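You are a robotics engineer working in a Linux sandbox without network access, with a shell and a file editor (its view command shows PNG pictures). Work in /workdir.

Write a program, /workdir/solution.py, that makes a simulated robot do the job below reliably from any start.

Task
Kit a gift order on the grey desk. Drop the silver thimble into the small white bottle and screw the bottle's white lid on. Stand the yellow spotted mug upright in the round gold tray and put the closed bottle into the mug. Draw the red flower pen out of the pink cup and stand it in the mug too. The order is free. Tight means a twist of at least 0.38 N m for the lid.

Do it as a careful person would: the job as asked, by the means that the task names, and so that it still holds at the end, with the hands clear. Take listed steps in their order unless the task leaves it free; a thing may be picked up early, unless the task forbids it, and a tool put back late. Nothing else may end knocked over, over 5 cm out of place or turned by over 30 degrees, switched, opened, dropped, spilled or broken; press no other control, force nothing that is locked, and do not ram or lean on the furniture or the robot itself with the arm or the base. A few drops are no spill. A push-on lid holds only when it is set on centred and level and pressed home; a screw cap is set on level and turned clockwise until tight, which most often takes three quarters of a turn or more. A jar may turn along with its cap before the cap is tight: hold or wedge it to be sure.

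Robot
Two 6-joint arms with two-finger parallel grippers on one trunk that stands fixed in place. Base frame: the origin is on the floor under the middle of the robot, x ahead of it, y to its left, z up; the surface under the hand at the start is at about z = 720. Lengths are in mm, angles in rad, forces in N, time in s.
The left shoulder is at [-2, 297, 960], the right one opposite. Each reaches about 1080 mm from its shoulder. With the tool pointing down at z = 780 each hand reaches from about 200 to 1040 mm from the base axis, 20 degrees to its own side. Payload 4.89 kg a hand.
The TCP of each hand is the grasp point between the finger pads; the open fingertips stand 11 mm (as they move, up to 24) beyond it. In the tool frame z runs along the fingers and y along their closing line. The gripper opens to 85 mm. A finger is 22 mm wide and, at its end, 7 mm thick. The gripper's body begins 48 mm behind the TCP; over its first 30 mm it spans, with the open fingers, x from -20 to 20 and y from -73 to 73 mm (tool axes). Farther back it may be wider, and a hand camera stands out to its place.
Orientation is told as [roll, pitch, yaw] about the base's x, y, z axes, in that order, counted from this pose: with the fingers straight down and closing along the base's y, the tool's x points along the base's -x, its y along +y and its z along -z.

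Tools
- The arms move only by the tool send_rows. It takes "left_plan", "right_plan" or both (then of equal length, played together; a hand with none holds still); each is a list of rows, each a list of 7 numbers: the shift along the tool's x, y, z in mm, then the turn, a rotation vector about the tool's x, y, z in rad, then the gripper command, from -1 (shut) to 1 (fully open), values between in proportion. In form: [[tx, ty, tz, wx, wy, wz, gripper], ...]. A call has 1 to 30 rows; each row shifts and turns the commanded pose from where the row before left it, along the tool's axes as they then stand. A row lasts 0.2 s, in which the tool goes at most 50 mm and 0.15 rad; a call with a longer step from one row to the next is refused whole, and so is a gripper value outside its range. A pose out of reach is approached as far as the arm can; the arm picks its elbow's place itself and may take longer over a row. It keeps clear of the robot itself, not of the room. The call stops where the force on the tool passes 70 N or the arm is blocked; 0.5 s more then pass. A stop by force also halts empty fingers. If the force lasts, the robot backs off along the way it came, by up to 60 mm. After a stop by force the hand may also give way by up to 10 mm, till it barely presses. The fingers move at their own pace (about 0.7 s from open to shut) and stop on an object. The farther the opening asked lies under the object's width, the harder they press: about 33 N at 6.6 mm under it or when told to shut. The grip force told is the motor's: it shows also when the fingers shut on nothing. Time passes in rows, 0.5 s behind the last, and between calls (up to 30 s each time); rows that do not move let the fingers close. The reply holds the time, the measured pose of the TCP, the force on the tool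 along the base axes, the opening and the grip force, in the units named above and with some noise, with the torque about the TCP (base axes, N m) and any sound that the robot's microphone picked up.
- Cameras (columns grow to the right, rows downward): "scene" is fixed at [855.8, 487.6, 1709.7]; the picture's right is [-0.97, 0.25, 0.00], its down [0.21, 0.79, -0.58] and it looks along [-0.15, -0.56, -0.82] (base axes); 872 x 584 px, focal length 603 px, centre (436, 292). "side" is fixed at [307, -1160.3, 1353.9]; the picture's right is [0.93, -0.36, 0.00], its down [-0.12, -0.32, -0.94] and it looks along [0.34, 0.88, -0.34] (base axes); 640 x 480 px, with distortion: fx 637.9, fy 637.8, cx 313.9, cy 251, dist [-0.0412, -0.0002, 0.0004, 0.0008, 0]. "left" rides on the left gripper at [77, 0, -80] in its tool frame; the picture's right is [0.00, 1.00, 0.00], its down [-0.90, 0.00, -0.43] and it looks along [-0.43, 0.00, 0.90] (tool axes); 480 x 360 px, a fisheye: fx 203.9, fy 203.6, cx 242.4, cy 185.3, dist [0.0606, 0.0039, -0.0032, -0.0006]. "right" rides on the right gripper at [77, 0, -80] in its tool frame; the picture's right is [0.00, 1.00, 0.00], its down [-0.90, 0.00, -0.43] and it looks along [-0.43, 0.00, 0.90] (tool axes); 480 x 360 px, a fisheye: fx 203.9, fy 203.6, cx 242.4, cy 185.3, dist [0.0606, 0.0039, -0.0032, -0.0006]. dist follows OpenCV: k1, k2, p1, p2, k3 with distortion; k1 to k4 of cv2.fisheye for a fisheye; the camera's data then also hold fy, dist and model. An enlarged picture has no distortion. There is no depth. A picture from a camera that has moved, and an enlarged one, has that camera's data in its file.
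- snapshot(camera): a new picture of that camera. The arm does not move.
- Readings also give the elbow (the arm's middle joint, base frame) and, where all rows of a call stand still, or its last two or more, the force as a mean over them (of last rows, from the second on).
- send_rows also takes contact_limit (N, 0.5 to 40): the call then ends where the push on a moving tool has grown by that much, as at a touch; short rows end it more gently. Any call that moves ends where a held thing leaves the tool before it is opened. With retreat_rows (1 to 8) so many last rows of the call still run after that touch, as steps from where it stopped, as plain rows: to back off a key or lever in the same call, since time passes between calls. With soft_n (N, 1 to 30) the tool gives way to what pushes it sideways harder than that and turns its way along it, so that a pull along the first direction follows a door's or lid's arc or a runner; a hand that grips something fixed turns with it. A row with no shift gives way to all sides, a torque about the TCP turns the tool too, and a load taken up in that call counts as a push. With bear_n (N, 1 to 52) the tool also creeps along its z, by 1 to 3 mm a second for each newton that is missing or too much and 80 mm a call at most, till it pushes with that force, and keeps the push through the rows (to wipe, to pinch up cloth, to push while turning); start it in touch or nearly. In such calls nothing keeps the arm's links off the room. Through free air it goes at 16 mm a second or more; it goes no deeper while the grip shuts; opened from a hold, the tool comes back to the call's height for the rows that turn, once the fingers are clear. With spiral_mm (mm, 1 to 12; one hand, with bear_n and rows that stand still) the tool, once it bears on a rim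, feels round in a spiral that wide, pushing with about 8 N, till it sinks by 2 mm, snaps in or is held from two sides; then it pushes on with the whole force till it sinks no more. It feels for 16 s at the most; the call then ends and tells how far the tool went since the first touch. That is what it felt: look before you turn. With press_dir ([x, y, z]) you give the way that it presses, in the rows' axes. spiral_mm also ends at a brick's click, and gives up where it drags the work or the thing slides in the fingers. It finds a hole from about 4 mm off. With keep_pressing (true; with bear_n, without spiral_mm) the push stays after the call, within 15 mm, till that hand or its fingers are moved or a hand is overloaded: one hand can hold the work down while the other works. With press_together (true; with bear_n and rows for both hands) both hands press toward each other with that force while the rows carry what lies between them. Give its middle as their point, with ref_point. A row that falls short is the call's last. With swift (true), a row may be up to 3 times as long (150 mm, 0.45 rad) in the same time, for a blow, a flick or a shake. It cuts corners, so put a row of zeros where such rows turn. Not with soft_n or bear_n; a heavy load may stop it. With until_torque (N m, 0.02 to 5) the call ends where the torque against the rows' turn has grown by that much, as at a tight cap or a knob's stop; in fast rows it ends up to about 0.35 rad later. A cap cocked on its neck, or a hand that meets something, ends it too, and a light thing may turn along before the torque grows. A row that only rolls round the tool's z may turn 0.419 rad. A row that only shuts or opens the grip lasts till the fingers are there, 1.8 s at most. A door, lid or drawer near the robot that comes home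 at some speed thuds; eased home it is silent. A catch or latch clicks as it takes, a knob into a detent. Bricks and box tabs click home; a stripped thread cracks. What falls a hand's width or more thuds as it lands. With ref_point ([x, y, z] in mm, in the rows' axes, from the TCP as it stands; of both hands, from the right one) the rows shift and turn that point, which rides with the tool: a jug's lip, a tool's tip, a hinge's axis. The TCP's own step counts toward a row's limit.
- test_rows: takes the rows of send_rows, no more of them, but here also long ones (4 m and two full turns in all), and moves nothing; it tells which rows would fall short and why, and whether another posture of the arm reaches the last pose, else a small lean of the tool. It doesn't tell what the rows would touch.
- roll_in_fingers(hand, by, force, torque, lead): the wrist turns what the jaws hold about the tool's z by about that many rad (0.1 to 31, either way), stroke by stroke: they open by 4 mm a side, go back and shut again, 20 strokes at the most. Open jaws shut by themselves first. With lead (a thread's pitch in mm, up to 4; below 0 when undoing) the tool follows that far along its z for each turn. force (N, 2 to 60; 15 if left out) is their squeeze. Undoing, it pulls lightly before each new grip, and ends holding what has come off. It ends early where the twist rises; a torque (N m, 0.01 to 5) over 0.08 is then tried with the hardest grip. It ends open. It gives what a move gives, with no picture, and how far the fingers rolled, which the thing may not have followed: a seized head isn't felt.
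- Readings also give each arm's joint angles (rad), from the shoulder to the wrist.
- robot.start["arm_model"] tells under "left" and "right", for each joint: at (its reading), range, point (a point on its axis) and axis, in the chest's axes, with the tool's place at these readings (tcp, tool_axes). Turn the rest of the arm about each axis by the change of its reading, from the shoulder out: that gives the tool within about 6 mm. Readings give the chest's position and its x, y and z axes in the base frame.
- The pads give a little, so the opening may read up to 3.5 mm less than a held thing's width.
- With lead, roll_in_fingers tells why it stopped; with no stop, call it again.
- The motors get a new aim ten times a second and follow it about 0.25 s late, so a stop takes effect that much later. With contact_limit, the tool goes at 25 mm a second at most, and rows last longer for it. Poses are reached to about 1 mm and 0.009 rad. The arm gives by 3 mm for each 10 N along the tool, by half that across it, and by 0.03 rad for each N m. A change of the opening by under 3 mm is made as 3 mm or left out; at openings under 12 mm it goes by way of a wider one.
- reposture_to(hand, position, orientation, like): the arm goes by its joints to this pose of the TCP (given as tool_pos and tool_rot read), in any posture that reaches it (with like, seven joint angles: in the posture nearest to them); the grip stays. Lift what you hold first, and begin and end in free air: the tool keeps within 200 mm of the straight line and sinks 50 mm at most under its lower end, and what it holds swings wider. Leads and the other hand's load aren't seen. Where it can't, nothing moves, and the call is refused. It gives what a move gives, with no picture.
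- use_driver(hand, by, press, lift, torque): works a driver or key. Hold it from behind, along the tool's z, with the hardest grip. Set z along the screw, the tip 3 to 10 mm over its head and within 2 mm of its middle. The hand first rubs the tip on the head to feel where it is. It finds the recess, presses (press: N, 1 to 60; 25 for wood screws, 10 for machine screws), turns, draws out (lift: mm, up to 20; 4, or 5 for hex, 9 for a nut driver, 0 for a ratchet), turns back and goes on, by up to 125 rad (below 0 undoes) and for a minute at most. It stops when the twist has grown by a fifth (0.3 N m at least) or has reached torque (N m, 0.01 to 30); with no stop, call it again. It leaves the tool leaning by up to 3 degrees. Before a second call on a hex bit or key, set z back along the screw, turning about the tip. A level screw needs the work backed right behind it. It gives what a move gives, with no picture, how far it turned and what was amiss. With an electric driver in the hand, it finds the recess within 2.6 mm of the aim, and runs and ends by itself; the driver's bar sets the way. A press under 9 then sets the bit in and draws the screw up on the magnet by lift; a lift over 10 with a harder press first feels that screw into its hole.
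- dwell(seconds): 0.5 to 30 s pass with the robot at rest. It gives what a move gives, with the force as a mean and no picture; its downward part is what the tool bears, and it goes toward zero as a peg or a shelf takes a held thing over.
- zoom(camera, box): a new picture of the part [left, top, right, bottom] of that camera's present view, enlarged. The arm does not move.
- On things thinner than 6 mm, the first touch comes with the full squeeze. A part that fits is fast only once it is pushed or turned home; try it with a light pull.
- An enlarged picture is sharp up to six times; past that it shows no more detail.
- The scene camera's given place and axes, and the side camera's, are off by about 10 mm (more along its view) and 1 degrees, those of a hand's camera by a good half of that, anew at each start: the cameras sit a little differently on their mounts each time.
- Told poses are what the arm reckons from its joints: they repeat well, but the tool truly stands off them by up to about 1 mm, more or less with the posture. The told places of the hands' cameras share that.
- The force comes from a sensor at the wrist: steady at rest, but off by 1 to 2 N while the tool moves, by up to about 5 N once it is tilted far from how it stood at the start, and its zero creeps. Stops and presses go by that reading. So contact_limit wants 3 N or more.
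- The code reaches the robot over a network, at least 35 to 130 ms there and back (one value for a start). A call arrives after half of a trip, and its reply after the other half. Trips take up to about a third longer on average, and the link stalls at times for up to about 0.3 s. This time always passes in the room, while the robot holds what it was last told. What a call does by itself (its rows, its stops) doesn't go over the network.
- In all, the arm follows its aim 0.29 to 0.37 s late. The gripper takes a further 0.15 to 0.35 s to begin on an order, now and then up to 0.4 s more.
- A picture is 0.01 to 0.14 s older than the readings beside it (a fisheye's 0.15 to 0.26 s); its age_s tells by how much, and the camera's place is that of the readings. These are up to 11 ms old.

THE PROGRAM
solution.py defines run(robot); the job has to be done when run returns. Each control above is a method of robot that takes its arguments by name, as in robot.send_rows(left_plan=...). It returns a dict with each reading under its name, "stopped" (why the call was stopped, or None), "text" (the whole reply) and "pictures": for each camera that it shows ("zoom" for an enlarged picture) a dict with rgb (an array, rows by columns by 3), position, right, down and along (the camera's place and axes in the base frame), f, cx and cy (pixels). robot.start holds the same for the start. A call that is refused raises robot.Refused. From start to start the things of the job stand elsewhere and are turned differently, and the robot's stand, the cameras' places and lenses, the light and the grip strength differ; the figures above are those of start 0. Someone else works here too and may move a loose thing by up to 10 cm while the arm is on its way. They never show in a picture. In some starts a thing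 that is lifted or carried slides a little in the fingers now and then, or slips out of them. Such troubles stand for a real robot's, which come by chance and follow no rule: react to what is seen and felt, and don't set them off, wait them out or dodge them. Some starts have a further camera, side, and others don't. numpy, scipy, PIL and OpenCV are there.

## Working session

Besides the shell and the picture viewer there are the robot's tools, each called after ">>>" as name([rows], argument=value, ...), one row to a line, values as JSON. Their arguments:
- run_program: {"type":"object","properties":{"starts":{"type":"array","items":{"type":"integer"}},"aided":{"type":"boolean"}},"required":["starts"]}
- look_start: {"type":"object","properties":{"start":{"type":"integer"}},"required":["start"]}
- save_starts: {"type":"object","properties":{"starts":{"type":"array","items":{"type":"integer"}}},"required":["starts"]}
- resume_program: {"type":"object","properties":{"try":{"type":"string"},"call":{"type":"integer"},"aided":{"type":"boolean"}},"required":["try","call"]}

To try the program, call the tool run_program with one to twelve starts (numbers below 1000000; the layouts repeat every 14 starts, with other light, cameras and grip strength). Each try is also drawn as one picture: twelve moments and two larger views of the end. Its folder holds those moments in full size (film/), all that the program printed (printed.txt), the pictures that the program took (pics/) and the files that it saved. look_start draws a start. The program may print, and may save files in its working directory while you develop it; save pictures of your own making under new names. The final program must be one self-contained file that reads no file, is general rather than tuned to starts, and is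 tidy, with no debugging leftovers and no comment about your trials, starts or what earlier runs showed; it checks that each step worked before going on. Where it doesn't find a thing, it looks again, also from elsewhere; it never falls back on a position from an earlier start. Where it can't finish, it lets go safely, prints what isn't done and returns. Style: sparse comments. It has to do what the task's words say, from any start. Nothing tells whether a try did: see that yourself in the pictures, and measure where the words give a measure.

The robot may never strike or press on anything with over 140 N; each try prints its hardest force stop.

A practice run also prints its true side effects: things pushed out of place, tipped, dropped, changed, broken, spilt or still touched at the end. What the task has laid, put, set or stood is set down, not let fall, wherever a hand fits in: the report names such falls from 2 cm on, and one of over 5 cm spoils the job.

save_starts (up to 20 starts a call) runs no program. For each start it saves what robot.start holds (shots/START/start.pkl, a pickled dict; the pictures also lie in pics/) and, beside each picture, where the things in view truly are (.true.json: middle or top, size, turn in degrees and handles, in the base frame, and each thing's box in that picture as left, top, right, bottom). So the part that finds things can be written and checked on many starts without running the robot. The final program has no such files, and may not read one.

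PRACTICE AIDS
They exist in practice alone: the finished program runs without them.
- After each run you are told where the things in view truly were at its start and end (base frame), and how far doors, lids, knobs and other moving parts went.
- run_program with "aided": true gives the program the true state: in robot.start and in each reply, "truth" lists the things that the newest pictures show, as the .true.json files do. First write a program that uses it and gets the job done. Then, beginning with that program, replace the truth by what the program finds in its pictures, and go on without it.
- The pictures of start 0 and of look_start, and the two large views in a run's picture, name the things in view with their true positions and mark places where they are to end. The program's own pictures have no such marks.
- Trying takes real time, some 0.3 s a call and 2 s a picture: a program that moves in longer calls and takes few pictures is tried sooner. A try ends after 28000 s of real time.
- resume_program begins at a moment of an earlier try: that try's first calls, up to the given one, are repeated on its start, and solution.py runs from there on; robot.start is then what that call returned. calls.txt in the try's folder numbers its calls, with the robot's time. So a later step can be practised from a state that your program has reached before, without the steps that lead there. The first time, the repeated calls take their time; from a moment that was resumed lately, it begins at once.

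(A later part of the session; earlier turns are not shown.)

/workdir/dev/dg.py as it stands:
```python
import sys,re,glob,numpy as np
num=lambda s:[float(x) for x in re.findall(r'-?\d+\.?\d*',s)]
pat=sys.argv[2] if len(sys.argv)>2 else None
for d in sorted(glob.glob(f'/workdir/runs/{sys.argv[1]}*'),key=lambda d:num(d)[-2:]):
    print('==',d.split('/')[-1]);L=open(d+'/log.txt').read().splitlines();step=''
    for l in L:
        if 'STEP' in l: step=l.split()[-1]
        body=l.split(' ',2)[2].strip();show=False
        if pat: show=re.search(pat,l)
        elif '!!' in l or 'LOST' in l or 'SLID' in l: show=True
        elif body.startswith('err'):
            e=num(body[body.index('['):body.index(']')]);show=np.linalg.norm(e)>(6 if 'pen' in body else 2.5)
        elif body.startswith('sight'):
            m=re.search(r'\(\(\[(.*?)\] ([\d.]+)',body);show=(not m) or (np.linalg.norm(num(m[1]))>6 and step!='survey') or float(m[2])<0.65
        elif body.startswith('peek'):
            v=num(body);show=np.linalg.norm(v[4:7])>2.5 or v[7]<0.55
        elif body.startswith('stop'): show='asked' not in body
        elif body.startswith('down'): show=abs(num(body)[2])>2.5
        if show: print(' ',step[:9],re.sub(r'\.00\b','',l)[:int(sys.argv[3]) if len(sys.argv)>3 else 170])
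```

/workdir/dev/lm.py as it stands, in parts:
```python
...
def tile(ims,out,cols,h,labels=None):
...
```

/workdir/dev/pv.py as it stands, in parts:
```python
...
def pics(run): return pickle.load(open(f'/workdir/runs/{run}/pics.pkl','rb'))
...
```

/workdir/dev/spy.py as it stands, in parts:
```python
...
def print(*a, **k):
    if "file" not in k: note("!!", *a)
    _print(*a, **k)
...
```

```bash
cd /workdir/dev && cat p3.py
```

```text
# ---------------------------------------------------------------- the job

class Grasp(NamedTuple):
    height: float  # of the TCP over the thing's foot
    opening: float
    width: float


GRASPS = {
    "thimble": Grasp(30, 42, 16.5),
    "lid": Grasp(26, 58, 37.2),
    "bottle": Grasp(56, 60, 39),
    "closed bottle": Grasp(86, 58, 37.4),
    "mug": Grasp(108, 26, 6),
}
PARK = {"left": pose_at([420, 330, 1060]), "right": pose_at([470, -390, 1060])}
# Camera stations to search from: x, y, heading, lean.
STATIONS = {
    "right": ((620, -170, 0, 0), (830, -310, 0, 0.3), (730, -70, 0, 0), (570, -230, 0.5, 0), (800, -420, -0.4, 0.3)),
    "left": ((880, 70, -0.3, 0.45), (780, -40, -0.5, 0.3), (880, 200, 0, 0.45), (640, -100, -0.5, 0)),
}
# Preferred places on the extension: along it from its free end, and across it from its near edge.
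BOTTLE_SPOT, MUG_SPOT = (135, 70), (110, 198)
PEN_GRASP, PEN_DEPTH, PEN_LEAN = 127.5, 14, np.radians(75)
TIGHT = 0.52


class Job:
    def __init__(self, robot):
        readings = dict(robot.start)
        self.left, self.right = Hand(robot, "left", readings), Hand(robot, "right", readings)
        self.feet = {}
        self.handle = self.pen = self.corner = self.heading = None

    # ------------------------------------------------------------ what is where

    def on_desk(self, u, v):
        return self.corner + u * level(self.heading) + v * level(self.heading + np.pi / 2)

    def obstacles(self, skip=()):
        parts = [np.zeros((1, 3))]
        for name, foot in self.feet.items():
            if name not in skip:
                shape = SHAPES[name]
                radius = shape.radius + 15 * (name == "memo pad")
                parts += [foot + radius * around(24) + z * UP for z in np.arange(shape.height, 5, -25)]
        if self.handle is not None and "handle" not in skip:
            arc = ((50, 102), (62, 97), (74, 78), (74, 50), (58, 25))
            parts.append([self.feet["mug"] + radius * level(self.handle) + z * UP for radius, z in arc])
        if self.pen and "pen" not in skip:
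            tip, axis = self.pen
            for along, radius in ((115, 4), (128, 4), (141, 4), (158, 13), (175, 14), (194, 10)):
                parts.append(tip + along * axis + radius * around(6))
        return np.concatenate(parts)

    def sight(self, hand, name, near, reach=25, least=0.55):
        """Look closely for a thing near a point; gives its foot or None."""
        shape = SHAPES[name]
        view = hand.look(near + shape.height / 2 * UP, np.hypot(shape.radius, shape.height / 3) + reach + 5)
        fits = view.candidates(shape, near, reach, free_height=not hand.calibrated)
        note("sight", hand.side, name, near, [(f - near, round(s, 2)) for f, s in fits[:2]])  # DEV
        if not fits or fits[0][1] < least:
            return None
        foot = at_height(fits[0][0], near[2])
        check(name, foot)  # DEV
        if name == "mug" and (handle := view.handle(foot)) is not None:
            self.handle = handle
            note("handle", np.degrees(handle))  # DEV
        return foot

    def lookouts(self, hand, names):
        """Poses to search from, each with the point to search around. A load stays low and level."""
        known = [at_height(self.feet[name], DESK_Z) for name in names if name in self.feet]
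        if hand.load:
            shifts = ((0, 0, 0), (-60, -100, 20), (-60, 100, 20), (-140, 0, 40))
            return [(shifted(hand.pose, shift), middle) for middle in known for shift in shifts]
        stations = [(*middle[:2], 0, 0.3) for middle in known] + list(STATIONS[hand.side])
        return [(hand.station(np.array([x, y, DESK_Z]), 340, heading, lean), np.array([x, y, DESK_Z]))
                for x, y, heading, lean in stations]

    def search(self, hand, *names):
        """Look for things from one station after another."""
        missing = list(names)
        for pose, middle in self.lookouts(hand, names):
            self.travel(hand, pose)
            view = hand.look(middle, 250)
            for name in list(missing):
                shape = SHAPES[name]
                fits = view.candidates(shape, at_height(middle, shape.base), 250, not hand.calibrated)
                note("search", name, [(f, round(s, 2)) for f, s in fits[:3]])  # DEV
                for foot, seen in fits[:3]:
                    foot = self.sight(hand, name, at_height(foot, shape.base), 12, 0.6 if hand.load else 0.7) if seen > 0.45 else None
                    if foot is not None:
                        self.feet[name] = foot
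                        missing.remove(name)
                        break
            if not missing:
                return
        raise Trouble(f"did not find the {missing[0]}")

    def confirm(self, hand, name, tolerance=6):
        """Measure a thing anew; gives whether it still is where it was."""
        known = self.feet[name]
        foot = self.sight(hand, name, known)
        if foot is None:
            note("LOST", name)  # DEV
            self.search(hand, name)
            return False
        self.feet[name] = foot
        return norm(foot - known) < tolerance

    def calibrate(self, hand):
        """Find how a hand's camera truly sits, from several views of the lid."""
        shape, sightings = SHAPES["lid"], []
        hand.fix, hand.calibrated = np.zeros(6), False
        if "lid" not in self.feet:
            self.search(hand, "lid")
        foot, facing = self.feet["lid"], heading_of(self.feet["lid"] - hand.base)
        for ahead, aside, z, turn in ((0, 70, 990, 0), (-110, 0, 900, 0), (0, 0, 900, -1.5), (0, 0, 900, 1.5),
                                      (20, -70, 900, 0)):
            heading = facing + turn
            place = foot + ahead * level(heading) + aside * level(heading + np.pi / 2)
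            self.travel(hand, hand.in_reach(pose_at(at_height(place, z), heading)))
            view = hand.look(foot + 10 * UP, 42)
            fits = view.candidates(shape, foot, 25, free_height=True)
            note("cal", [(f - foot, round(s, 2)) for f, s in fits[:1]])  # DEV
            if fits and fits[0][1] > 0.7:
                sightings.append((view, fits[0][0] + shape.height * UP))
        if len(sightings) >= 4:
            fix, top, misfit = solve_camera(sightings, DESK_Z + shape.height)
            note("fix", hand.side, fix[:3], np.degrees(fix[3:]), misfit); check("lid", top - shape.height * UP)  # DEV
            if misfit < 5:
                hand.fix, hand.calibrated, self.feet["lid"] = fix, True, at_height(top, DESK_Z)
                return
        del self.feet["lid"]
        raise Trouble(f"the {hand.side} camera's views of the lid do not agree")

    def find_desk(self):
        for x, y, heading, lean in STATIONS["right"]:
            self.travel(self.right, self.right.station(np.array([x, y, DESK_Z]), 340, heading, lean))
            view = self.right.snapshot()
            corner, heading, score = view.desk(np.array([470, -120, DESK_Z]))
            note("desk", corner, np.degrees(heading), score)  # DEV
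            if score > 0.4:
                self.corner, self.heading = corner, heading
                spots = np.array([self.on_desk(u, v) for u in range(40, 480, 6) for v in range(30, 230, 6)])
                spots = spots[norm(spots - self.feet["mug"]) > 85]
                scores = view.match(SHAPES["memo pad"], spots, 12)
                note("pad", spots[scores.argmax()], scores.max())  # DEV
                if scores.max() > 0.6:
                    self.feet["memo pad"] = spots[scores > scores.max() - 0.05].mean(0)
                return
        raise Trouble("did not find the desk's edges")

    def survey(self):
        for hand in (self.right, self.left):
            if not hand.calibrated:
                self.park(self.left if hand is self.right else self.right)
                self.calibrate(hand)
        self.search(self.left, "tray")
        self.park(self.left)
        self.search(self.right, "thimble", "bottle", "mug", "cup")
        self.find_desk()

    def find_pen(self, views, vessel):
        """Find the pen where it stands in the cup or the mug."""
        foot = self.feet[vessel]

        def line(low, high, radius):
            low, high = level(np.squeeze(low) / 28), level(np.squeeze(high) / 30)
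            return foot + 28 * low + 5 * UP, foot + radius * high + 110 * UP

        tip, axis, score = fit_pen(views, line, (range(0, 176, 6), range(0, 188, 3), (29, 33)), np.linspace(50, 145, 20))
        note("pen", vessel, tip - foot, axis, score); check("pen", tip + 92 * axis)  # DEV
        if score < 0.25:
            raise Trouble(f"did not find the pen in the {vessel}")
        self.pen = tip, axis

    def gauge(self, hand):
        """Measure how the held thing sits in the fingers; gives whether it has slid."""
        name, foot, axes = hand.load.name, hand.held_foot(hand.pose), axes_of(hand.pose)
        if name in ("thimble", "mug"):
            return False
        shape = SHAPES[name]
        view = hand.look(foot + 0.7 * shape.height * UP, shape.radius + 25)
        fits = view.candidates(shape, foot, 12, free_height=True, plane=axes.T[::2])
        note("gauge", name, [((f - foot) @ axes, s) for f, s in fits[:2]]); check(name, foot)  # DEV
        if not fits or fits[0][1] < 0.55 or norm(fits[0][0] - foot) < 2.5:
            return False
        hand.load = hand.load._replace(foot=(fits[0][0] - hand.pose[:3]) @ axes * [1, 0, 1])
        note("SLID", name, (fits[0][0] - foot) @ axes, fits[0][1]); check(name, hand.held_foot(hand.pose))  # DEV
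        return True

    def gauge_pen(self):
        """Measure with the left camera how the pen hangs from the right hand; gives its axis."""
        hand = self.right
        axes, tip = axes_of(hand.pose), hand.held_foot(hand.pose)
        pinch = hand.pose[:3] + PEN_DEPTH * axes[:, 2]
        ahead = unit(np.cross(axes[:, 1], UP))
        view = self.left.look((tip + pinch) / 2, 110)
        tip, axis, score = fit_pen([view], lambda low, high: (tip + low * ahead, pinch + high * ahead),
                                   (range(-90, 91, 3), range(-12, 13, 3)), np.linspace(15, 110, 14))
        points = tip + np.arange(-40, 90)[:, None] * axis
        tip = points[np.cumsum(score / 2 - view.streak(points, axis, 2.5)).argmax()]
        note("gauge pen", tip - hand.held_foot(hand.pose), axis, score); check("pen", tip + 95.5 * axis)  # DEV
        if score < 0.3:
            raise Trouble("did not see the pen in the right hand")
        hand.load = hand.load._replace(foot=(tip - hand.pose[:3]) @ axes)
        return axis

    def views_of(self, hand, point, radius, stations):
        views = []
        for heading, lean in stations:
            self.travel(hand, hand.station(point, 235, heading, lean))
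            views.append(hand.look(point, radius))
        return views

    # ------------------------------------------------------------ getting about

    def travel(self, hand, goal, skip=(), pace=40):
        """Go to a pose by the lowest and shortest way that keeps clear of things."""
        start = hand.pose
        if hand.load:
            skip = (*skip, hand.load.name, *["handle"] * (hand.load.name == "mug"))
        points, middle, ways = self.obstacles(skip), (start + goal) / 2, []
        side = level(heading_of(goal - start) + np.pi / 2)
        for lift in (0, 25, 60, 120, 200):
            z = (max if hand.load else min)(start[2], goal[2]) + lift
            for detour in (0, 40, -40, 80, -80) if hand.load else (0,):
                corners = [at_height(pose, max(pose[2], z)) for pose in (start, shifted(middle, detour * side), goal)]
                poses = np.concatenate([between(a, b, 15, 0.15) for a, b in zip(corners, corners[1:])])
                crowding = np.maximum(0, 14 - hand.gaps(poses, hand.width, points))
                ways.append(((crowding ** 2).sum() + lift + abs(detour) / 4, corners if detour else corners[::2]))
            if min(cost for cost, _ in ways) < lift + 25:
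                break
        for pose in (*min(ways, key=lambda way: way[0])[1], goal):
            if abs(pose - hand.pose) @ [1, 1, 1, 100, 100, 100] > 2 or pose is goal:
                hand.move(pose, pace)

    def park(self, hand):
        self.travel(hand, PARK[hand.side])

    def roomiest(self, hand, poses, opening, skip):
        """Of these poses, in order of preference, the first with room around the hand."""
        gaps = hand.gaps(np.array(poses), opening, self.obstacles(skip))
        note("room", gaps)  # DEV
        if gaps.max() < 0:
            raise Trouble(f"no room for the {hand.side} hand at the {skip[0]}")
        return poses[np.argmax(np.minimum(gaps, 14) - 0.3 * np.arange(len(poses)))]

    def free_spot(self, spot, room, skip):
        """The place on the extension nearest to a preferred one that has room around it."""
        spots = np.array([self.on_desk(u, v) for u in range(60, 300, 5) for v in range(55, 206, 5)])
        gaps = norm((spots[:, None] - self.obstacles(skip))[..., :2]).min(1)
        return spots[np.argmin(norm(spots - self.on_desk(*spot)) + 10 * np.maximum(0, room - gaps))]

    def rim_grasps(self, hand):
        """Ways to pinch the mug's wall: upright from the near side, or with the left hand leaning for reach."""
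        foot, grasps = self.feet["mug"], []
        for turn in (0, 0.25, -0.25, 0.5, -0.5):
            if hand is self.right:
                grasps.append((np.pi / 2 + turn, 0, 1))
            else:
                grasps += [(heading_of(self.feet["tray"] - hand.base) + turn, 0.5, way) for way in (1, -1)]
        poses = []
        for heading, lean, way in grasps:
            outward = way * level(heading + np.pi / 2)
            taper = Rotation.from_rotvec(0.043 * np.cross(UP, outward)).as_matrix()
            place = foot + 38.5 * outward - 12 * lean * level(heading) + (GRASPS["mug"].height + 4 * lean) * UP
            poses.append(pose_of(place, taper @ axes_of(pose_at(place, heading, lean))))
        return poses

    def pick(self, hand, name, heading=0.0):
        """Take a standing thing from above, looking again just before."""
        if hand.load:
            return
        grasp = GRASPS[name]
        hand.grip(grasp.opening)

        def plan():
            place = self.feet[name] + grasp.height * UP
            poses = self.rim_grasps(hand) if name == "mug" else [
                pose_at(place, heading + turn) for turn in (0, 0.4, -0.4, 0.8, -0.8, 1.2, -1.2, 1.55)]
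            return self.roomiest(hand, poses, grasp.opening, (name,))

        for _ in range(5):
            pose = plan()
            self.travel(hand, at_height(pose, self.feet[name][2] + SHAPES[name].height + 65))
            if self.confirm(hand, name) and norm((plan() - pose)[3:]) < 0.1:
                break
        else:
            raise Trouble(f"the {name} does not stay put")
        pose = plan()
        hand.move(at_height(pose, self.feet[name][2] + SHAPES[name].height + 36))
        if hand.feel(pose, 6):
            raise Trouble(f"the {hand.side} hand met something on its way down to the {name}")
        hand.take(name, self.feet[name], grasp.width)

    def set_down(self, hand, z):
        """Lower the held thing until it stands at about that height, and note where that is."""
        name, foot = hand.load.name, hand.held_foot(hand.pose)
        touched = hand.feel(hand.bringing(at_height(foot, z - 12), hand.pose), 4)
        foot = hand.held_foot(hand.pose)
        note("down", name, touched, foot - z * UP)  # DEV
        if not touched or foot[2] > z + 14:
            raise Trouble(f"the {name} did not come to stand where it should")
        self.feet[name] = at_height(foot, z)

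    def shift(self, hand, name, place):
        """Carry a thing low over the desk to another place, set it down and let go."""
        self.pick(hand, name)
        pose = hand.pose
        self.travel(hand, hand.bringing(place + 12 * UP, pose), pace=20)
        self.gauge(hand)
        self.set_down(hand, place[2])
        hand.grip(GRASPS[name].opening)
        hand.move(at_height(hand.pose, place[2] + SHAPES[name].height + 65), pace=15)
        if not self.confirm(hand, name, 15):
            raise Trouble(f"the {name} is not where it was set down")

    def bring_over(self, hand, target, pose, offset=0):
        """Bring the held thing over a target, which is looked at again, and down to just above it."""
        def over(height):
            return hand.bringing(self.feet[target] + offset + (SHAPES[target].height + height) * UP, pose)

        for _ in range(4):
            self.travel(hand, over({"bottle": 62, "mug": 20, "tray": 12}[target]), pace=25)
            if self.confirm(hand, target):
                self.gauge(hand)
                hand.move(over(12), pace=20)
                if self.gauge(hand):
                    hand.move(over(12))
                return
        raise Trouble(f"the {target} does not stay put")

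    # ------------------------------------------------------------ the steps

    def drop_thimble(self):
        hand = self.right
        self.pick(hand, "thimble")
        self.bring_over(hand, "bottle", hand.pose)
        mouth, over = self.feet["bottle"] + SHAPES["bottle"].height * UP, hand.pose
        # The thimble may have slid along the fingers' faces, so feel for the mouth that way.
        for offset in (0, -5, 5, -10, 10):
            pose = shifted(over, offset * level(over[5]))
            hand.move(pose)
            if not hand.feel(at_height(pose, mouth[2] + 25), 3.5):
                break
            note("SLID? thimble on rim", hand.pose[2] - mouth[2])  # DEV
            hand.move(pose)
        else:
            raise Trouble("the thimble does not go into the bottle's mouth")
        hand.grip(30)
        hand.rise(60)
        self.travel(hand, hand.station(mouth, 170, hand.pose[5]))
        self.confirm(hand, "bottle")
        if not hand.look(mouth, 30).filled(self.feet["bottle"]):
            raise Trouble("the thimble is not in the bottle")
        del self.feet["thimble"]

    def hold_bottle(self):
        left, right = self.left, self.right
        if left.load:
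            return
        spot = self.free_spot(BOTTLE_SPOT, 95, ("bottle",))
        if norm(self.feet["bottle"] - spot) > 20:
            self.shift(right, "bottle", spot)
        left.grip(66)
        for _ in range(4):
            foot = self.feet["bottle"]
            self.travel(right, pose_at(at_height(foot, 990), self.heading))
            poses = [pose_at(foot - 8 * level(heading) + 32 * UP, heading, np.radians(55))
                     for heading in self.heading + np.array([0, 0.25, -0.25, 0.5, -0.5])]
            pose = self.roomiest(left, poses, 66, ("bottle",))
            self.travel(left, backed(pose, 130))
            left.move(backed(pose, 65))
            if self.confirm(right, "bottle"):
                break
            left.move(backed(pose, 130))
        else:
            raise Trouble("the bottle does not stay put")
        if left.feel(shifted(pose, self.feet["bottle"] - foot), 6):
            raise Trouble("the left hand met something on its way to the bottle")
        left.take("bottle", self.feet["bottle"], 39)
        self.travel(right, right.station(foot + 70 * UP, 200, pose[5]))
        self.confirm(right, "bottle")

    def seat_lid(self):
        hand = self.right
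        self.pick(hand, "lid", self.left.pose[5])
        self.bring_over(hand, "bottle", pose_at(hand.pose[:3], self.left.pose[5] + 0.6))
        seat = self.feet["bottle"] + 62.5 * UP
        touched = hand.feel(hand.bringing(seat - 6 * UP, hand.pose))
        self.gauge(hand)
        note("seat", touched, hand.held_foot(hand.pose) - seat)  # DEV
        if not touched or hand.held_foot(hand.pose)[2] > seat[2] + 4:
            raise Trouble("the lid did not go down over the neck")
        del self.feet["lid"]

    def screw_lid(self):
        hand, heading = self.right, self.left.pose[5]
        start = pose_at(self.feet["bottle"] + 86 * UP, heading + 0.6)
        for stroke in range(14):
            hand.grip(47)
            hand.move(start)
            hand.take("lid", start[:3], 37.2)
            stopped = hand.play([[0, 0, 0, 0, 0, 0.06]] * 20, bear_n=6, until_torque=0.4)
            note("stroke", stroke, stopped, hand.pose, hand.reading("ft_torque"))  # DEV
            if stopped and self.snug():
                break
        else:
            raise Trouble("the lid does not get tight")
        hand.grip(58)
        hand.rise(90)
        self.left.grip(66)
        self.left.move(backed(self.left.pose, 130), pace=20)
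        self.feet["closed bottle"] = self.feet.pop("bottle")
        self.park(self.left)

    def snug(self):
        """Turn on in small steps; gives whether the lid then holds the twist that is wanted."""
        hand = self.right
        for _ in range(25):
            hand.play([[0, 0, 0, 0, 0, 0.012], np.zeros(6), np.zeros(6)])
            note("twist", hand.reading("ft_torque")[2], hand.pose[5])  # DEV
            if hand.reading("ft_torque")[2] >= TIGHT:
                return True
        return False

    def stage_mug(self):
        self.shift(self.right, "mug", self.free_spot(MUG_SPOT, 95, ("mug", "handle")))

    def stand_bottle(self):
        hand, heading = self.right, self.heading + 0.75 * np.pi
        self.pick(hand, "closed bottle", heading)
        self.bring_over(hand, "mug", pose_at(hand.pose[:3], heading), 3 * level(heading))
        if hand.feel(shifted(hand.pose, -90 * UP), 4):
            raise Trouble("the bottle met something in the mug")
        self.set_down(hand, DESK_Z + 4)
        hand.grip(hand.width + 3.5)
        hand.rise(30, contact_limit=3)
        hand.rise(60)
        self.travel(hand, hand.station(self.feet["mug"] + 110 * UP, 190, heading))
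        self.confirm(hand, "mug")
        self.confirm(hand, "closed bottle")

    def pen_grasps(self):
        """Ways to pinch the shaft between the cup's rim and the flower that keep the forearm high."""
        (tip, axis), poses = self.pen, []
        pinch = tip + axis * min(140, (DESK_Z + PEN_GRASP - tip[2]) / axis[2])
        for lean in (PEN_LEAN, PEN_LEAN - 0.3):
            for turn in (-0.95, -1.1, -0.7, -0.4, 0, 0.4, 0.8, 1.2, 1.6, 2.0):
                across = unit(np.cross(axis, level(self.heading + turn)))
                along = np.sin(lean) * np.cross(across, axis) - np.cos(lean) * axis
                pose = pose_of(pinch - PEN_DEPTH * along, np.c_[np.cross(across, along), across, along])
                if along[2] < -0.42 and self.right.wrist_joints(pose)[0][2] > DESK_Z + 220:
                    poses.append(pose)
        return poses

    def draw_pen(self):
        hand = self.right
        if hand.load:
            return
        hand.grip(24)
        for _ in range(4):
            self.pen = None
            views = self.views_of(hand, self.feet["cup"] + 100 * UP, 100, ((-2.3, 0), (-1.2, 0.7)))
            if self.confirm(hand, "cup"):
                break
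        self.find_pen(views, "cup")
        pose = self.roomiest(hand, self.pen_grasps(), 24, ("pen", "cup"))
        self.travel(hand, backed(pose, 70))
        self.find_pen(views + [hand.look(pose[:3], 60)], "cup")
        pose = min(self.pen_grasps(), key=lambda other: norm((other - pose)[3:]))
        tip, axis = self.pen
        hand.move(backed(pose, 30), pace=15)
        if hand.feel(pose):
            raise Trouble("the right hand met something on its way to the pen")
        hand.take("pen", tip, 8)
        hand.snapshot()  # DEV
        hand.move(shifted(hand.pose, 15 * UP + 20 * axis), pace=8)
        hand.move(shifted(hand.pose, 110 * axis), pace=15)
        self.pen = None

    def stand_pen(self):
        left, right = self.left, self.right
        self.draw_pen()
        heading = self.heading + np.pi / 4
        pose = pose_at(right.pose[:3], heading, PEN_LEAN)
        for _ in range(5):
            # The pen goes in beside the bottle, already leaning the way it is to fall against the rim.
            mug = self.feet["mug"]
            roomy = unit((mug - self.feet["closed bottle"]) * FLAT + 3 * level(heading - np.pi / 2))
            sideways = np.cross(UP, roomy)
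            gap, slant = mug + 26 * roomy - 10 * sideways + 4 * UP, unit(UP + 0.19 * sideways)
            self.travel(left, left.station(mug + 150 * UP, 300, heading - 1.25, 0.9))
            self.travel(right, right.bringing(gap + 128 * slant, pose), pace=25)
            error = np.cross(self.gauge_pen(), slant)
            pose = pose_of(pose[:3], Rotation.from_rotvec(error).as_matrix() @ axes_of(pose))
            if self.confirm(left, "mug", 3) and norm(error) < 0.03:
                break
        right.move(right.bringing(gap + 116 * slant, pose), pace=15)
        touched = right.feel(right.bringing(gap - 8 * slant, pose), 3.5)
        note("pen down", touched, right.held_foot(right.pose) - gap)  # DEV
        left.look(gap + 120 * UP, 100)  # DEV
        if right.held_foot(right.pose)[2] > gap[2] + 12:
            raise Trouble("the pen met something in the mug")
        right.grip(36)
        right.move(shifted(right.pose, -70 * level(heading)), pace=15)
        top = self.feet["mug"] + 130 * UP
        view = left.look(top, 80)
        self.park(left)
        views = [view] + self.views_of(right, top, 80, ((heading, 0),))
        self.confirm(right, "mug")
        self.find_pen(views, "mug")
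        self.park(right)

    def serve_mug(self):
        hand = self.left
        self.search(hand, "tray")
        self.pick(hand, "mug")
        self.pen = None
        self.feet.pop("closed bottle", None)
        self.bring_over(hand, "tray", hand.pose)
        self.set_down(hand, self.feet["tray"][2] + 5)
        hand.grip(GRASPS["mug"].opening)
        hand.move(backed(hand.pose, 90), pace=15)
        self.sight(hand, "served mug", self.feet["mug"])
        self.sight(hand, "tray", self.feet["tray"])  # DEV
        self.park(hand)

    # ------------------------------------------------------------ trying

    def regroup(self):
        """After trouble: draw the hands back from the things."""
        for hand in (self.right, self.left):
            if hand.pose[2] < 900 and not (hand is self.left and hand.load):
                hand.move(backed(hand.pose, 50), pace=15)

    def attempt(self, step, tries=3):
        for left in reversed(range(tries)):
            try:
                note("STEP", step.__name__)  # DEV
                return step()
            except Trouble as trouble:
                print(f"{step.__name__}: {trouble}")
                scene(self)  # DEV
                if not left:
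                    raise
                self.regroup()


def run(robot):
    robot = spy(robot)  # DEV
    job = Job(robot)
    steps = [job.survey, job.drop_thimble, job.hold_bottle, job.seat_lid, job.screw_lid, job.stage_mug,
             job.stand_bottle, job.stand_pen, job.serve_mug]
    steps = resume(job, steps)  # DEV
    try:
        for step in steps:
            save(job, step)  # DEV
            job.attempt(step)
    except Trouble:
        print("Not done")
    finish(job)  # DEV
```

View /workdir/start0/pics/000_scene.png

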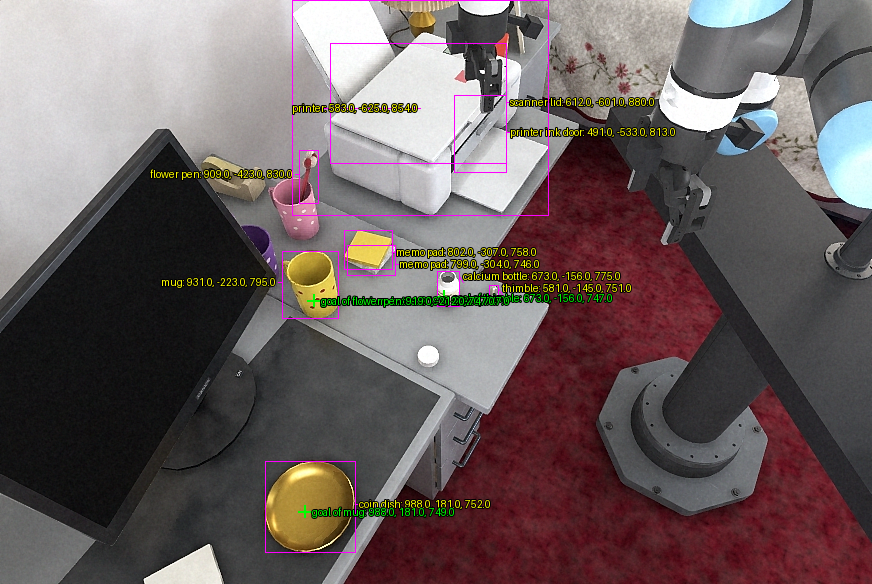

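```bash
cd /workdir && ls runs | tail -15; ls runs/016_start12; cat runs/016_start12/log.txt | cut -c1-220 | sed -n 30,140p; cat dev/pv.py dev/lm.py | head -60
```

```text
015_start2
015_start3
015_start4
015_start5
015_start6
016_start1
016_start10
016_start11
016_start12
016_start13
016_start14
016_start5
016_start7
016_start8
016_start9
calls.txt
film
film.png
log.txt
pics
pics.pkl
printed.txt
solution.py
st_drop_thimble.pkl
st_survey.pkl
87 t119 search mug (([884.2 -246.7 740.0] 0.97) ([884.3 -246.8 740.0] 0.97) ([759.0 -352.2 740.0] 0.25))
88 t119 sight right mug [884.2 -246.7 740.0] (([-0.31 -0.68 0.00] 0.97) ([-0.28 -0.71 0.00] 0.97))
88 t119    err mug [0.23 0.35] tilt 0 z (740.00 850.00)
88 t119 handle 316.00
88 t119 search cup (([891.2 -452.7 740.0] 0.83) ([956.3 -520.5 740.0] 0.32) ([1036.6 -270.9 740.0] 0.28))
89 t119 sight right cup [891.2 -452.7 740.0] (([-0.14 0.41 0.00] 0.88))
89 t119    err cup [0.32 0.42] tilt 0 z (740.00 850.00)
94 t125 desk [446.0 -128.5 740.0] -45.00 0.55
94 t125 pad [758.5 -339.2 740.0] 1.00
94 t125 STEP drop_thimble
95 t126 room [166.3 169.7 153.4 157.39 136.70 139.61 134.43 133.29]
98 t130 sight right thimble [502.6 -122.4 740.0] (([-0.49 -0.14 0.00] 1.00) ([9.0 1.3 0.0] 0.14))
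98 t130    err thimble [-0.92 -0.59] tilt 0 z (740.00 762.00)
98 t130 room [166.7 170.1 153.9 157.88 137.15 140.06 134.88 133.74]
98 t130 room [166.7 170.1 153.9 157.88 137.15 140.06 134.88 133.74]
101 t136 take thimble 16.80 24.90
105 t142 stop right stopped in row 7 (right hand): the held thing left the tool; the commanded pose is now the measured one [643.4 -171.1 900.9 0.00 0.00 -0.00] 0.00
105 t142 !! drop_thimble: the thimble slipped out of the right hand
106 t142    moved thimble (503.00 -122.00 751.00) (599.00 -168.00 751.00) 113
106 t142 scene ((thimble (599.00 -168.00 751.00) 113) (calcium bottle (772.00 -216.00 775.00) 0) (mug (895.00 -259.00 795.00) 0) (flower pen (873.00 -459.00 830.00) 29) (lid (707.00 -71.00 747.00) 0))
106 t142 STEP drop_thimble
107 t143 room [166.7 170.1 153.9 157.88 137.15 140.06 134.88 133.74]
111 t148 sight right thimble [502.1 -122.6 740.0] ()
111 t148 LOST thimble
116 t154 search thimble (([626.9 62.3 740.0] 0.78) ([509.4 -228.6 740.0] 0.69) ([631.1 59.3 740.0] 0.68))
117 t154 sight right thimble [626.9 62.3 740.0] (([5.2 -2.7 0.0] 0.56) ([-3.9 6.0 0.0] 0.35))
118 t154 sight right thimble [509.4 -228.6 740.0] (([10.4 -5.9 0.0] 0.43) ([-1.4 -3.0 0.0] 0.43))
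119 t154 sight right thimble [631.1 59.3 740.0] (([1.5 0.0 0.0] 0.46))
123 t159 search thimble (([597.7 -167.6 740.0] 0.92) ([760.8 -209.7 740.0] 0.65) ([762.0 -222.7 740.0] 0.54))
124 t159 sight right thimble [597.7 -167.6 740.0] (([4.2 3.8 0.0] 0.40) ([-0.01 -0.25 0.00] 0.39))
125 t159 sight right thimble [760.8 -209.7 740.0] (([3.3 -5.0 0.0] 0.38) ([1.3 5.5 0.0] 0.29))
126 t159 sight right thimble [762.0 -222.7 740.0] (([-3.1 12.3 0.0] 0.32) ([-4.9 2.9 0.0] 0.29))
132 t166 search thimble (([987.1 -292.4 740.0] 0.94) ([975.0 -294.8 740.0] 0.94) ([1045.6 -238.2 740.0] 0.86))
133 t166 sight right thimble [987.1 -292.4 740.0] (([-1.3 -3.4 0.0] 0.38) ([7.9 -3.4 0.0] 0.36))
134 t166 sight right thimble [975.0 -294.8 740.0] (([10.5 -0.7 0.0] 0.35) ([0.77 -0.41 0.00] 0.35))
135 t166 sight right thimble [1045.6 -238.2 740.0] (([10.2 -3.0 0.0] 0.60) ([-4.2 -4.3 0.0] 0.57))
140 t173 search thimble (([553.7 -242.2 740.0] 0.86) ([842.1 130.3 740.0] 0.81) ([600.1 -162.9 740.0] 0.76))
141 t173 sight right thimble [553.7 -242.2 740.0] (([0.7 -1.3 0.0] 0.56) ([-7.4 6.5 0.0] 0.29))
142 t173 sight right thimble [842.1 130.3 740.0] (([-2.5 5.5 0.0] 0.47) ([-3.7 -8.9 0.0] 0.39))
143 t173 sight right thimble [600.1 -162.9 740.0] (([1.8 -0.7 0.0] 0.36) ([-7.3 -7.0 0.0] 0.26))
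146 t177 search thimble (([600.8 -164.1 740.0] 0.86) ([763.1 -219.8 740.0] 0.83) ([763.0 -220.0 740.0] 0.83))
147 t177 sight right thimble [600.8 -164.1 740.0] (([0.79 0.29 0.00] 0.47) ([3.3 5.4 0.0] 0.29))
148 t177 sight right thimble [763.1 -219.8 740.0] (([1.8 3.0 0.0] 0.51) ([4.0 -11.4 0.0] 0.38))
149 t177 sight right thimble [763.0 -220.0 740.0] (([1.8 3.1 0.0] 0.49) ([3.9 -11.4 0.0] 0.35))
152 t182 search thimble (([950.8 -582.6 740.0] 1.00) ([950.8 -582.6 740.0] 1.00) ([764.6 -224.3 740.0] 0.89))
153 t182 sight right thimble [950.8 -582.6 740.0] (([1.7 -0.5 0.0] 0.64) ([1.8 -0.5 0.0] 0.64))
154 t182 sight right thimble [950.8 -582.6 740.0] (([1.9 -0.9 0.0] 0.68) ([1.9 -0.9 0.0] 0.68))
155 t182 sight right thimble [764.6 -224.3 740.0] (([0.6 -1.2 0.0] 0.40) ([-8.9 5.9 0.0] 0.31))
155 t182 !! drop_thimble: did not find the thimble
156 t182 scene ((thimble (599.00 -166.00 748.00) 98) (calcium bottle (772.00 -216.00 775.00) 0) (mug (895.00 -259.00 795.00) 0) (flower pen (873.00 -459.00 830.00) 29) (lid (707.00 -71.00 747.00) 0))
156 t182 STEP drop_thimble
157 t183 room [166.7 170.1 153.9 157.88 137.15 140.06 134.88 133.74]
160 t188 sight right thimble [502.1 -122.6 740.0] ()
160 t188 LOST thimble
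163 t191 search thimble (([569.0 121.8 740.0] 0.78) ([630.0 60.8 740.0] 0.72) ([509.2 -229.5 740.0] 0.71))
164 t191 sight right thimble [569.0 121.8 740.0] (([-0.5 1.7 0.0] 0.40) ([-7.3 8.3 0.0] 0.32))
165 t191 sight right thimble [630.0 60.8 740.0] (([-4.7 5.2 0.0] 0.44) ([1.3 -0.5 0.0] 0.42))
166 t191 sight right thimble [509.2 -229.5 740.0] (([10.0 -4.8 0.0] 0.44) ([-1.4 -1.2 0.0] 0.42))
170 t196 search thimble (([597.6 -168.0 740.0] 0.89) ([858.8 -274.6 740.0] 0.78) ([761.5 -211.0 740.0] 0.75))
171 t196 sight right thimble [597.6 -168.0 740.0] (([4.0 3.9 0.0] 0.44) ([0.18 -0.01 0.00] 0.38))
172 t196 sight right thimble [858.8 -274.6 740.0] (([-4.3 5.3 0.0] 0.15) ([-3.0 0.6 0.0] 0.14))
173 t196 sight right thimble [761.5 -211.0 740.0] (([2.7 -3.6 0.0] 0.38) ([4.6 0.6 0.0] 0.36))
176 t200 search thimble (([986.8 -292.7 740.0] 0.99) ([974.8 -294.2 740.0] 0.96) ([1045.7 -237.5 740.0] 0.71))
177 t200 sight right thimble [986.8 -292.7 740.0] (([0.2 -2.1 0.0] 0.39) ([13.8 -1.7 0.0] 0.31))
178 t200 sight right thimble [974.8 -294.2 740.0] (([10.7 -1.7 0.0] 0.40) ([-1.2 2.9 0.0] 0.38))
179 t200 sight right thimble [1045.7 -237.5 740.0] (([-4.0 -4.6 0.0] 0.56) ([9.1 -3.4 0.0] 0.51))
183 t206 search thimble (([882.5 47.3 740.0] 0.97) ([601.4 -163.3 740.0] 0.83) ([897.9 47.9 740.0] 0.82))
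184 t206 sight right thimble [882.5 47.3 740.0] (([6.6 -3.3 0.0] 0.64) ([-7.0 0.3 0.0] 0.61))
185 t206 sight right thimble [601.4 -163.3 740.0] (([-2.2 1.0 0.0] 0.46) ([-8.6 -6.8 0.0] 0.28))
186 t206 sight right thimble [897.9 47.9 740.0] (([-9.5 -3.4 0.0] 0.61) ([0.7 -2.4 0.0] 0.58))
193 t214 search thimble (([600.5 -164.8 740.0] 0.97) ([764.5 -207.4 740.0] 0.85) ([762.6 -219.4 740.0] 0.82))
194 t214 sight right thimble [600.5 -164.8 740.0] (([1.2 1.0 0.0] 0.47) ([3.4 6.6 0.0] 0.29))
195 t214 sight right thimble [764.5 -207.4 740.0] (([0.5 -9.4 0.0] 0.46) ([-0.4 3.1 0.0] 0.31))
196 t214 sight right thimble [762.6 -219.4 740.0] (([-0.4 4.8 0.0] 0.38) ([1.6 -5.7 0.0] 0.32))
199 t219 search thimble (([949.0 -582.3 740.0] 1.00) ([764.6 -224.3 740.0] 0.88) ([1039.3 -661.5 740.0] 0.86))
200 t219 sight right thimble [949.0 -582.3 740.0] (([1.9 -0.9 0.0] 0.64) ([1.9 -0.9 0.0] 0.61))
201 t219 sight right thimble [764.6 -224.3 740.0] (([0.1 -1.7 0.0] 0.39) ([-8.7 5.2 0.0] 0.35))
202 t219 sight right thimble [1039.3 -661.5 740.0] (([-2.9 -0.2 0.0] 0.42) ([-7.3 10.3 0.0] 0.39))
202 t219 !! drop_thimble: did not find the thimble
203 t219 scene ((thimble (599.00 -166.00 748.00) 98) (calcium bottle (772.00 -216.00 775.00) 0) (mug (895.00 -259.00 795.00) 0) (flower pen (873.00 -459.00 830.00) 29) (lid (707.00 -71.00 747.00) 0))
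203 t219 !! Not done
203 t219 END
import sys,pickle
from lm import tile
def pics(run): return pickle.load(open(f'/workdir/runs/{run}/pics.pkl','rb'))
if __name__=='__main__':
    P,_=pics(sys.argv[1]);a,b,cols,h=map(int,sys.argv[2:6])
    P=[p for p in P if a<=p[0]<=b and (p[1]!='scene' or len(sys.argv)>6)]
    tile([p[2]['rgb'] for p in P],'/tmp/a.jpg',cols,h,[p[0] for p in P])
import sys,pickle,numpy as np,cv2
def load(run,k): return pickle.load(open(f'/workdir/runs/{run}_start{k}/log.pkl','rb'))
def tile(ims,out,cols,h,labels=None):
    ims=[cv2.resize(i,(int(i.shape[1]*h/i.shape[0]),h),interpolation=cv2.INTER_AREA if i.shape[0]>h else cv2.INTER_CUBIC) for i in ims]
    w=max(i.shape[1] for i in ims);rows=(len(ims)+cols-1)//cols
    W=np.zeros((h*rows,w*cols,3),np.uint8)
    for k,i in enumerate(ims):
        i=i.copy()
        if labels: cv2.putText(i,str(labels[k]),(3,14),0,.5,(0,255,0),1)
        W[(k//cols)*h:(k//cols+1)*h,(k%cols)*w:(k%cols)*w+i.shape[1]]=i
    cv2.imwrite(out,W[:,:,::-1],[cv2.IMWRITE_JPEG_QUALITY,90])
if __name__=='__main__':
    tag,out,cols,h=sys.argv[1:5];ims=[];lab=[]
    for k in range(12):
        for e in load('009',k):
            if e['tag']==tag: ims.append(e['pic']['rgb']);lab.append(k)
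    tile(ims,out,int(cols),int(h),lab)
```

```bash
cd /workdir/dev && python3 - <<'E'
from pv import pics
from lm import tile
P,_=pics('016_start12')
sel=[p for p in P if p[0] in (98,116,123,124,140,143,146,147)]
tile([p[2]['rgb'] for p in sel],'/tmp/a.jpg',4,330,[p[0] for p in sel])
print([ (p[0],p[2]['rgb'].shape) for p in sel])
print(P[-1][3]['thimble'])
print(open('/workdir/runs/016_start12/printed.txt').read()[-1500:])
E
sed -n 100,108p /workdir/runs/016_start12/calls.txt | cut -c1-250
```

```text
[(98, (480, 480, 3)), (116, (480, 480, 3)), (123, (480, 480, 3)), (124, (480, 480, 3)), (140, (480, 480, 3)), (143, (480, 480, 3)), (146, (480, 480, 3)), (147, (480, 480, 3))]
{'name': 'thimble', 'centre': [599.0, -166.0, 748.0], 'size': [19.0, 19.0, 22.0], 'yaw': 159.0, 'tilt': 98, 'foot_top_z': [734.0, 762.0]}
drop_thimble: the thimble slipped out of the right hand
drop_thimble: did not find the thimble
drop_thimble: did not find the thimble
Not done

100 134.1 s send_rows
101 135.5 s send_rows
102 137.8 s send_rows
103 139.0 s send_rows
104 140.2 s send_rows
105 141.9 s send_rows
106 142.0 s snapshot
107 143.4 s send_rows
108 145.4 s send_rows
```

View /tmp/a.jpg

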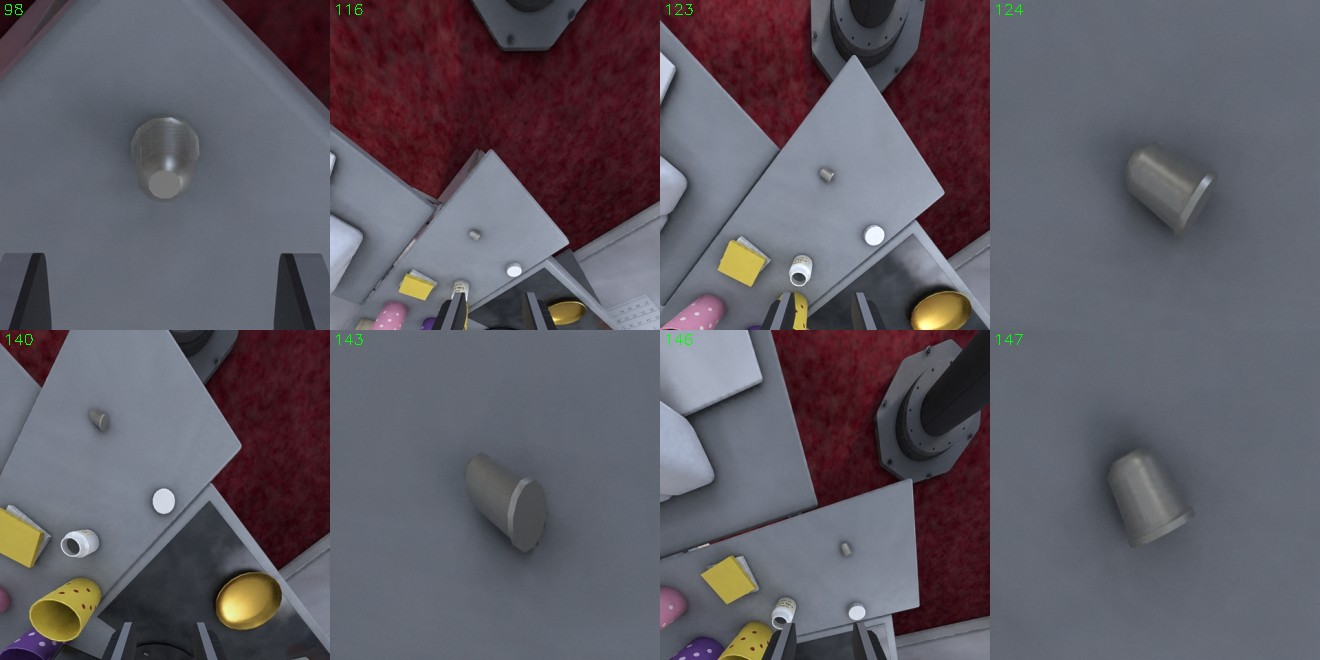

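```bash
cd /workdir && awk '/STEP seat_lid/{f=1} /STEP stage_mug/{f=0} f' runs/016_start8/log.txt | grep -v "room\|scene" | cut -c1-170 | awk '!/twist/ || NR%3==0' | head -90; cd dev; python3 dg.py 016 "seat " 100 | grep -v == 
```

```text
136 t199 STEP seat_lid
142 t207 sight right lid [672.0 -105.8 740.0] (([-0.16 -0.26 0.00] 1.00) ([-0.22 -0.21 0.00] 1.00))
142 t207    err lid [-0.13 -0.09] tilt 0 z (740.00 755.00)
147 t216 take lid 37.10 23.30
151 t222    moved lid (672.00 -106.00 747.00) (556.00 -207.00 879.00) 0
151 t222 sight right bottle [555.6 -207.2 740.0] (([0.28 -0.46 0.00] 0.99) ([-19.5 2.1 0.0] 0.43))
151 t222    err bottle [-0.08 -0.69] tilt 0 z (740.00 811.00)
152 t222 gauge lid (([0.27 -0.85 -0.34] 0.89) ([0.20 -0.70 -0.19] 0.89))
152 t222    err lid [-0.05 0.19] tilt 0 z (871.00 887.00)
156 t227    moved lid (556.00 -207.00 879.00) (556.00 -208.00 830.00) 0
156 t227 gauge lid (([-0.01 -0.77 -0.11] 0.85) ([0.30 -0.93 -0.43] 0.85))
156 t227    err lid [0.56 0.02] tilt 0 z (822.00 837.00)
157 t228 stop right stopped in row 6 (right hand): the force on the tool changed by as much as was asked; the commanded pose now lies on the row's line, as far along as t
158 t228    moved lid (556.00 -208.00 830.00) (556.00 -208.00 818.00) 1
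158 t228 gauge lid (([1.0 -1.2 -0.8] 0.82) ([0.8 -1.2 -0.6] 0.82))
158 t228    err lid [0.42 -0.09] tilt 1 z (810.00 826.00)
158 t228 seat True [0.5 -0.4 8.0]
158 t228 !! seat_lid: the lid did not go down over the neck
160 t230 STEP seat_lid
163 t233    moved lid (556.00 -208.00 818.00) (556.00 -208.00 879.00) 1
163 t233 sight right bottle [555.9 -207.7 740.0] (([0.22 0.37 0.00] 0.94) ([-15.7 9.6 0.0] 0.44))
163 t233    err bottle [0.13 -0.32] tilt 0 z (740.00 811.00)
164 t233 gauge lid (([0.07 -0.52 -0.51] 0.88) ([-0.13 -0.59 -0.23] 0.88))
164 t233    err lid [0.02 -0.09] tilt 1 z (871.00 887.00)
168 t238    moved lid (556.00 -208.00 879.00) (555.00 -207.00 829.00) 0
168 t238 gauge lid (([0.1 -1.2 -0.1] 0.82) ([0.2 -1.4 -0.4] 0.81))
168 t238    err lid [0.63 -0.13] tilt 0 z (821.00 836.00)
169 t240 stop right stopped in row 5 (right hand): the force on the tool changed by as much as was asked; the commanded pose now lies on the row's line, as far along as t
170 t240    moved lid (555.00 -207.00 829.00) (557.00 -207.00 818.00) 1
170 t240 gauge lid (([0.3 -1.2 -0.7] 0.83) ([0.3 -1.2 -0.7] 0.82))
170 t240    err lid [-0.07 -0.53] tilt 1 z (810.00 826.00)
170 t240 seat True [0.8 -0.2 7.7]
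170 t240 !! seat_lid: the lid did not go down over the neck
172 t242 STEP seat_lid
179 t250    moved lid (557.00 -207.00 818.00) (556.00 -207.00 880.00) 1
179 t250 sight right bottle [556.1 -207.3 740.0] (([-0.31 0.21 0.00] 0.97) ([-18.5 4.3 0.0] 0.46))
179 t250    err bottle [-0.17 -0.11] tilt 0 z (740.00 811.00)
180 t250 gauge lid (([-0.15 -0.29 0.09] 0.89) ([0.19 -0.74 -0.23] 0.88))
180 t250    err lid [0.12 -0.19] tilt 1 z (872.00 888.00)
182 t252    moved lid (556.00 -207.00 880.00) (556.00 -207.00 830.00) 1
182 t252 gauge lid (([-0.3 -1.0 0.2] 0.83) ([-0.32 -0.71 0.25] 0.82))
182 t252    err lid [0.11 -0.30] tilt 1 z (822.00 838.00)
183 t254 stop right stopped in row 8 (right hand): the force on the tool changed by as much as was asked; the commanded pose now lies on the row's line, as far along as t
184 t254    moved lid (556.00 -207.00 830.00) (555.00 -207.00 810.00) 0
184 t254 gauge lid (([2.7 0.4 -2.5] 0.78) ([2.0 0.6 -1.9] 0.76))
184 t254    err lid [0.66 -0.01] tilt 0 z (802.00 818.00)
184 t254 SLID lid [2.7 0.4 -2.5] 0.78
184 t254    err lid [-2.0 0.6] tilt 0 z (802.00 818.00)
184 t254 seat True [-2.8 0.7 2.7]
184 t254 STEP screw_lid
187 t258 take lid 37.10 23.70
188 t263 stroke 0 False [555.3 -207.4 825.2 0.00 -0.01 -1.39] [-0.12 0.07 0.05]
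192 t271 take lid 37.80 24.10
193 t276 stroke 1 False [555.8 -207.5 825.0 0.00 -0.01 -1.39] [-0.12 0.20 0.03]
198 t284 take lid 37.80 23.90
199 t289 stroke 2 False [555.3 -207.4 825.7 -0.00 -0.00 -1.39] [-0.08 0.10 0.04]
203 t296 take lid 36.80 23.60
204 t300 stop right stopped in row 15 (right hand): the torque grew by the amount asked; the commanded pose is now the measured one [555.7 -207.4 825.9 -0.00 -0.00 -1.03]
204 t300 stroke 3 True [555.7 -207.4 825.9 -0.00 -0.00 -1.03] [-0.06 0.01 -0.14]
205 t301 twist -0.06 -1.04
208 t305 twist 0.40 -1.06
211 t309 twist 0.49 -1.09
214 t313 twist 0.48 -1.13
217 t317 twist 0.47 -1.16
220 t321 twist 0.30 -1.21
223 t325 twist 0.28 -1.24
226 t329 twist 0.12 -1.28
229 t333 twist 0.14 -1.32
232 t339 take lid 37.80 24.20
233 t340 stop right stopped in row 4 (right hand): the torque grew by the amount asked; the commanded pose is now the measured one [556.9 -207.1 826.1 0.00 -0.01 -0.31] 3
233 t340 stroke 4 True [556.9 -207.1 826.1 0.00 -0.01 -0.31] [-0.08 -0.07 -0.43]
236 t344 twist 0.04 -0.33
239 t348 twist 0.58 -0.35
  seat_lid 153 t227 seat True [3.9 -0.3 5.7]
  seat_lid 165 t239 seat True [3.7 -0.8 -2.3]
  seat_lid 152 t224 seat True [-0.05 0.06 0.57]
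  seat_lid 186 t275 seat True [-1.8 0.1 2.2]
  seat_lid 158 t228 seat True [0.5 -0.4 8.0]
  seat_lid 170 t240 seat True [0.8 -0.2 7.7]
  seat_lid 184 t254 seat True [-2.8 0.7 2.7]
  seat_lid 165 t245 seat True [-2.3 0.7 2.5]
  seat_lid 171 t249 seat True [-2.7 0.4 2.7]
  seat_lid 172 t256 seat True [-2.7 -0.1 2.8]
  seat_lid 187 t259 seat True [0.6 -0.1 10.9]
  seat_lid 200 t271 seat True [-0.2 -0.0 11.0]
  seat_lid 211 t281 seat True [-2.3 0.7 2.4]
  seat_lid 167 t234 seat True [-2.1 0.1 1.9]
```

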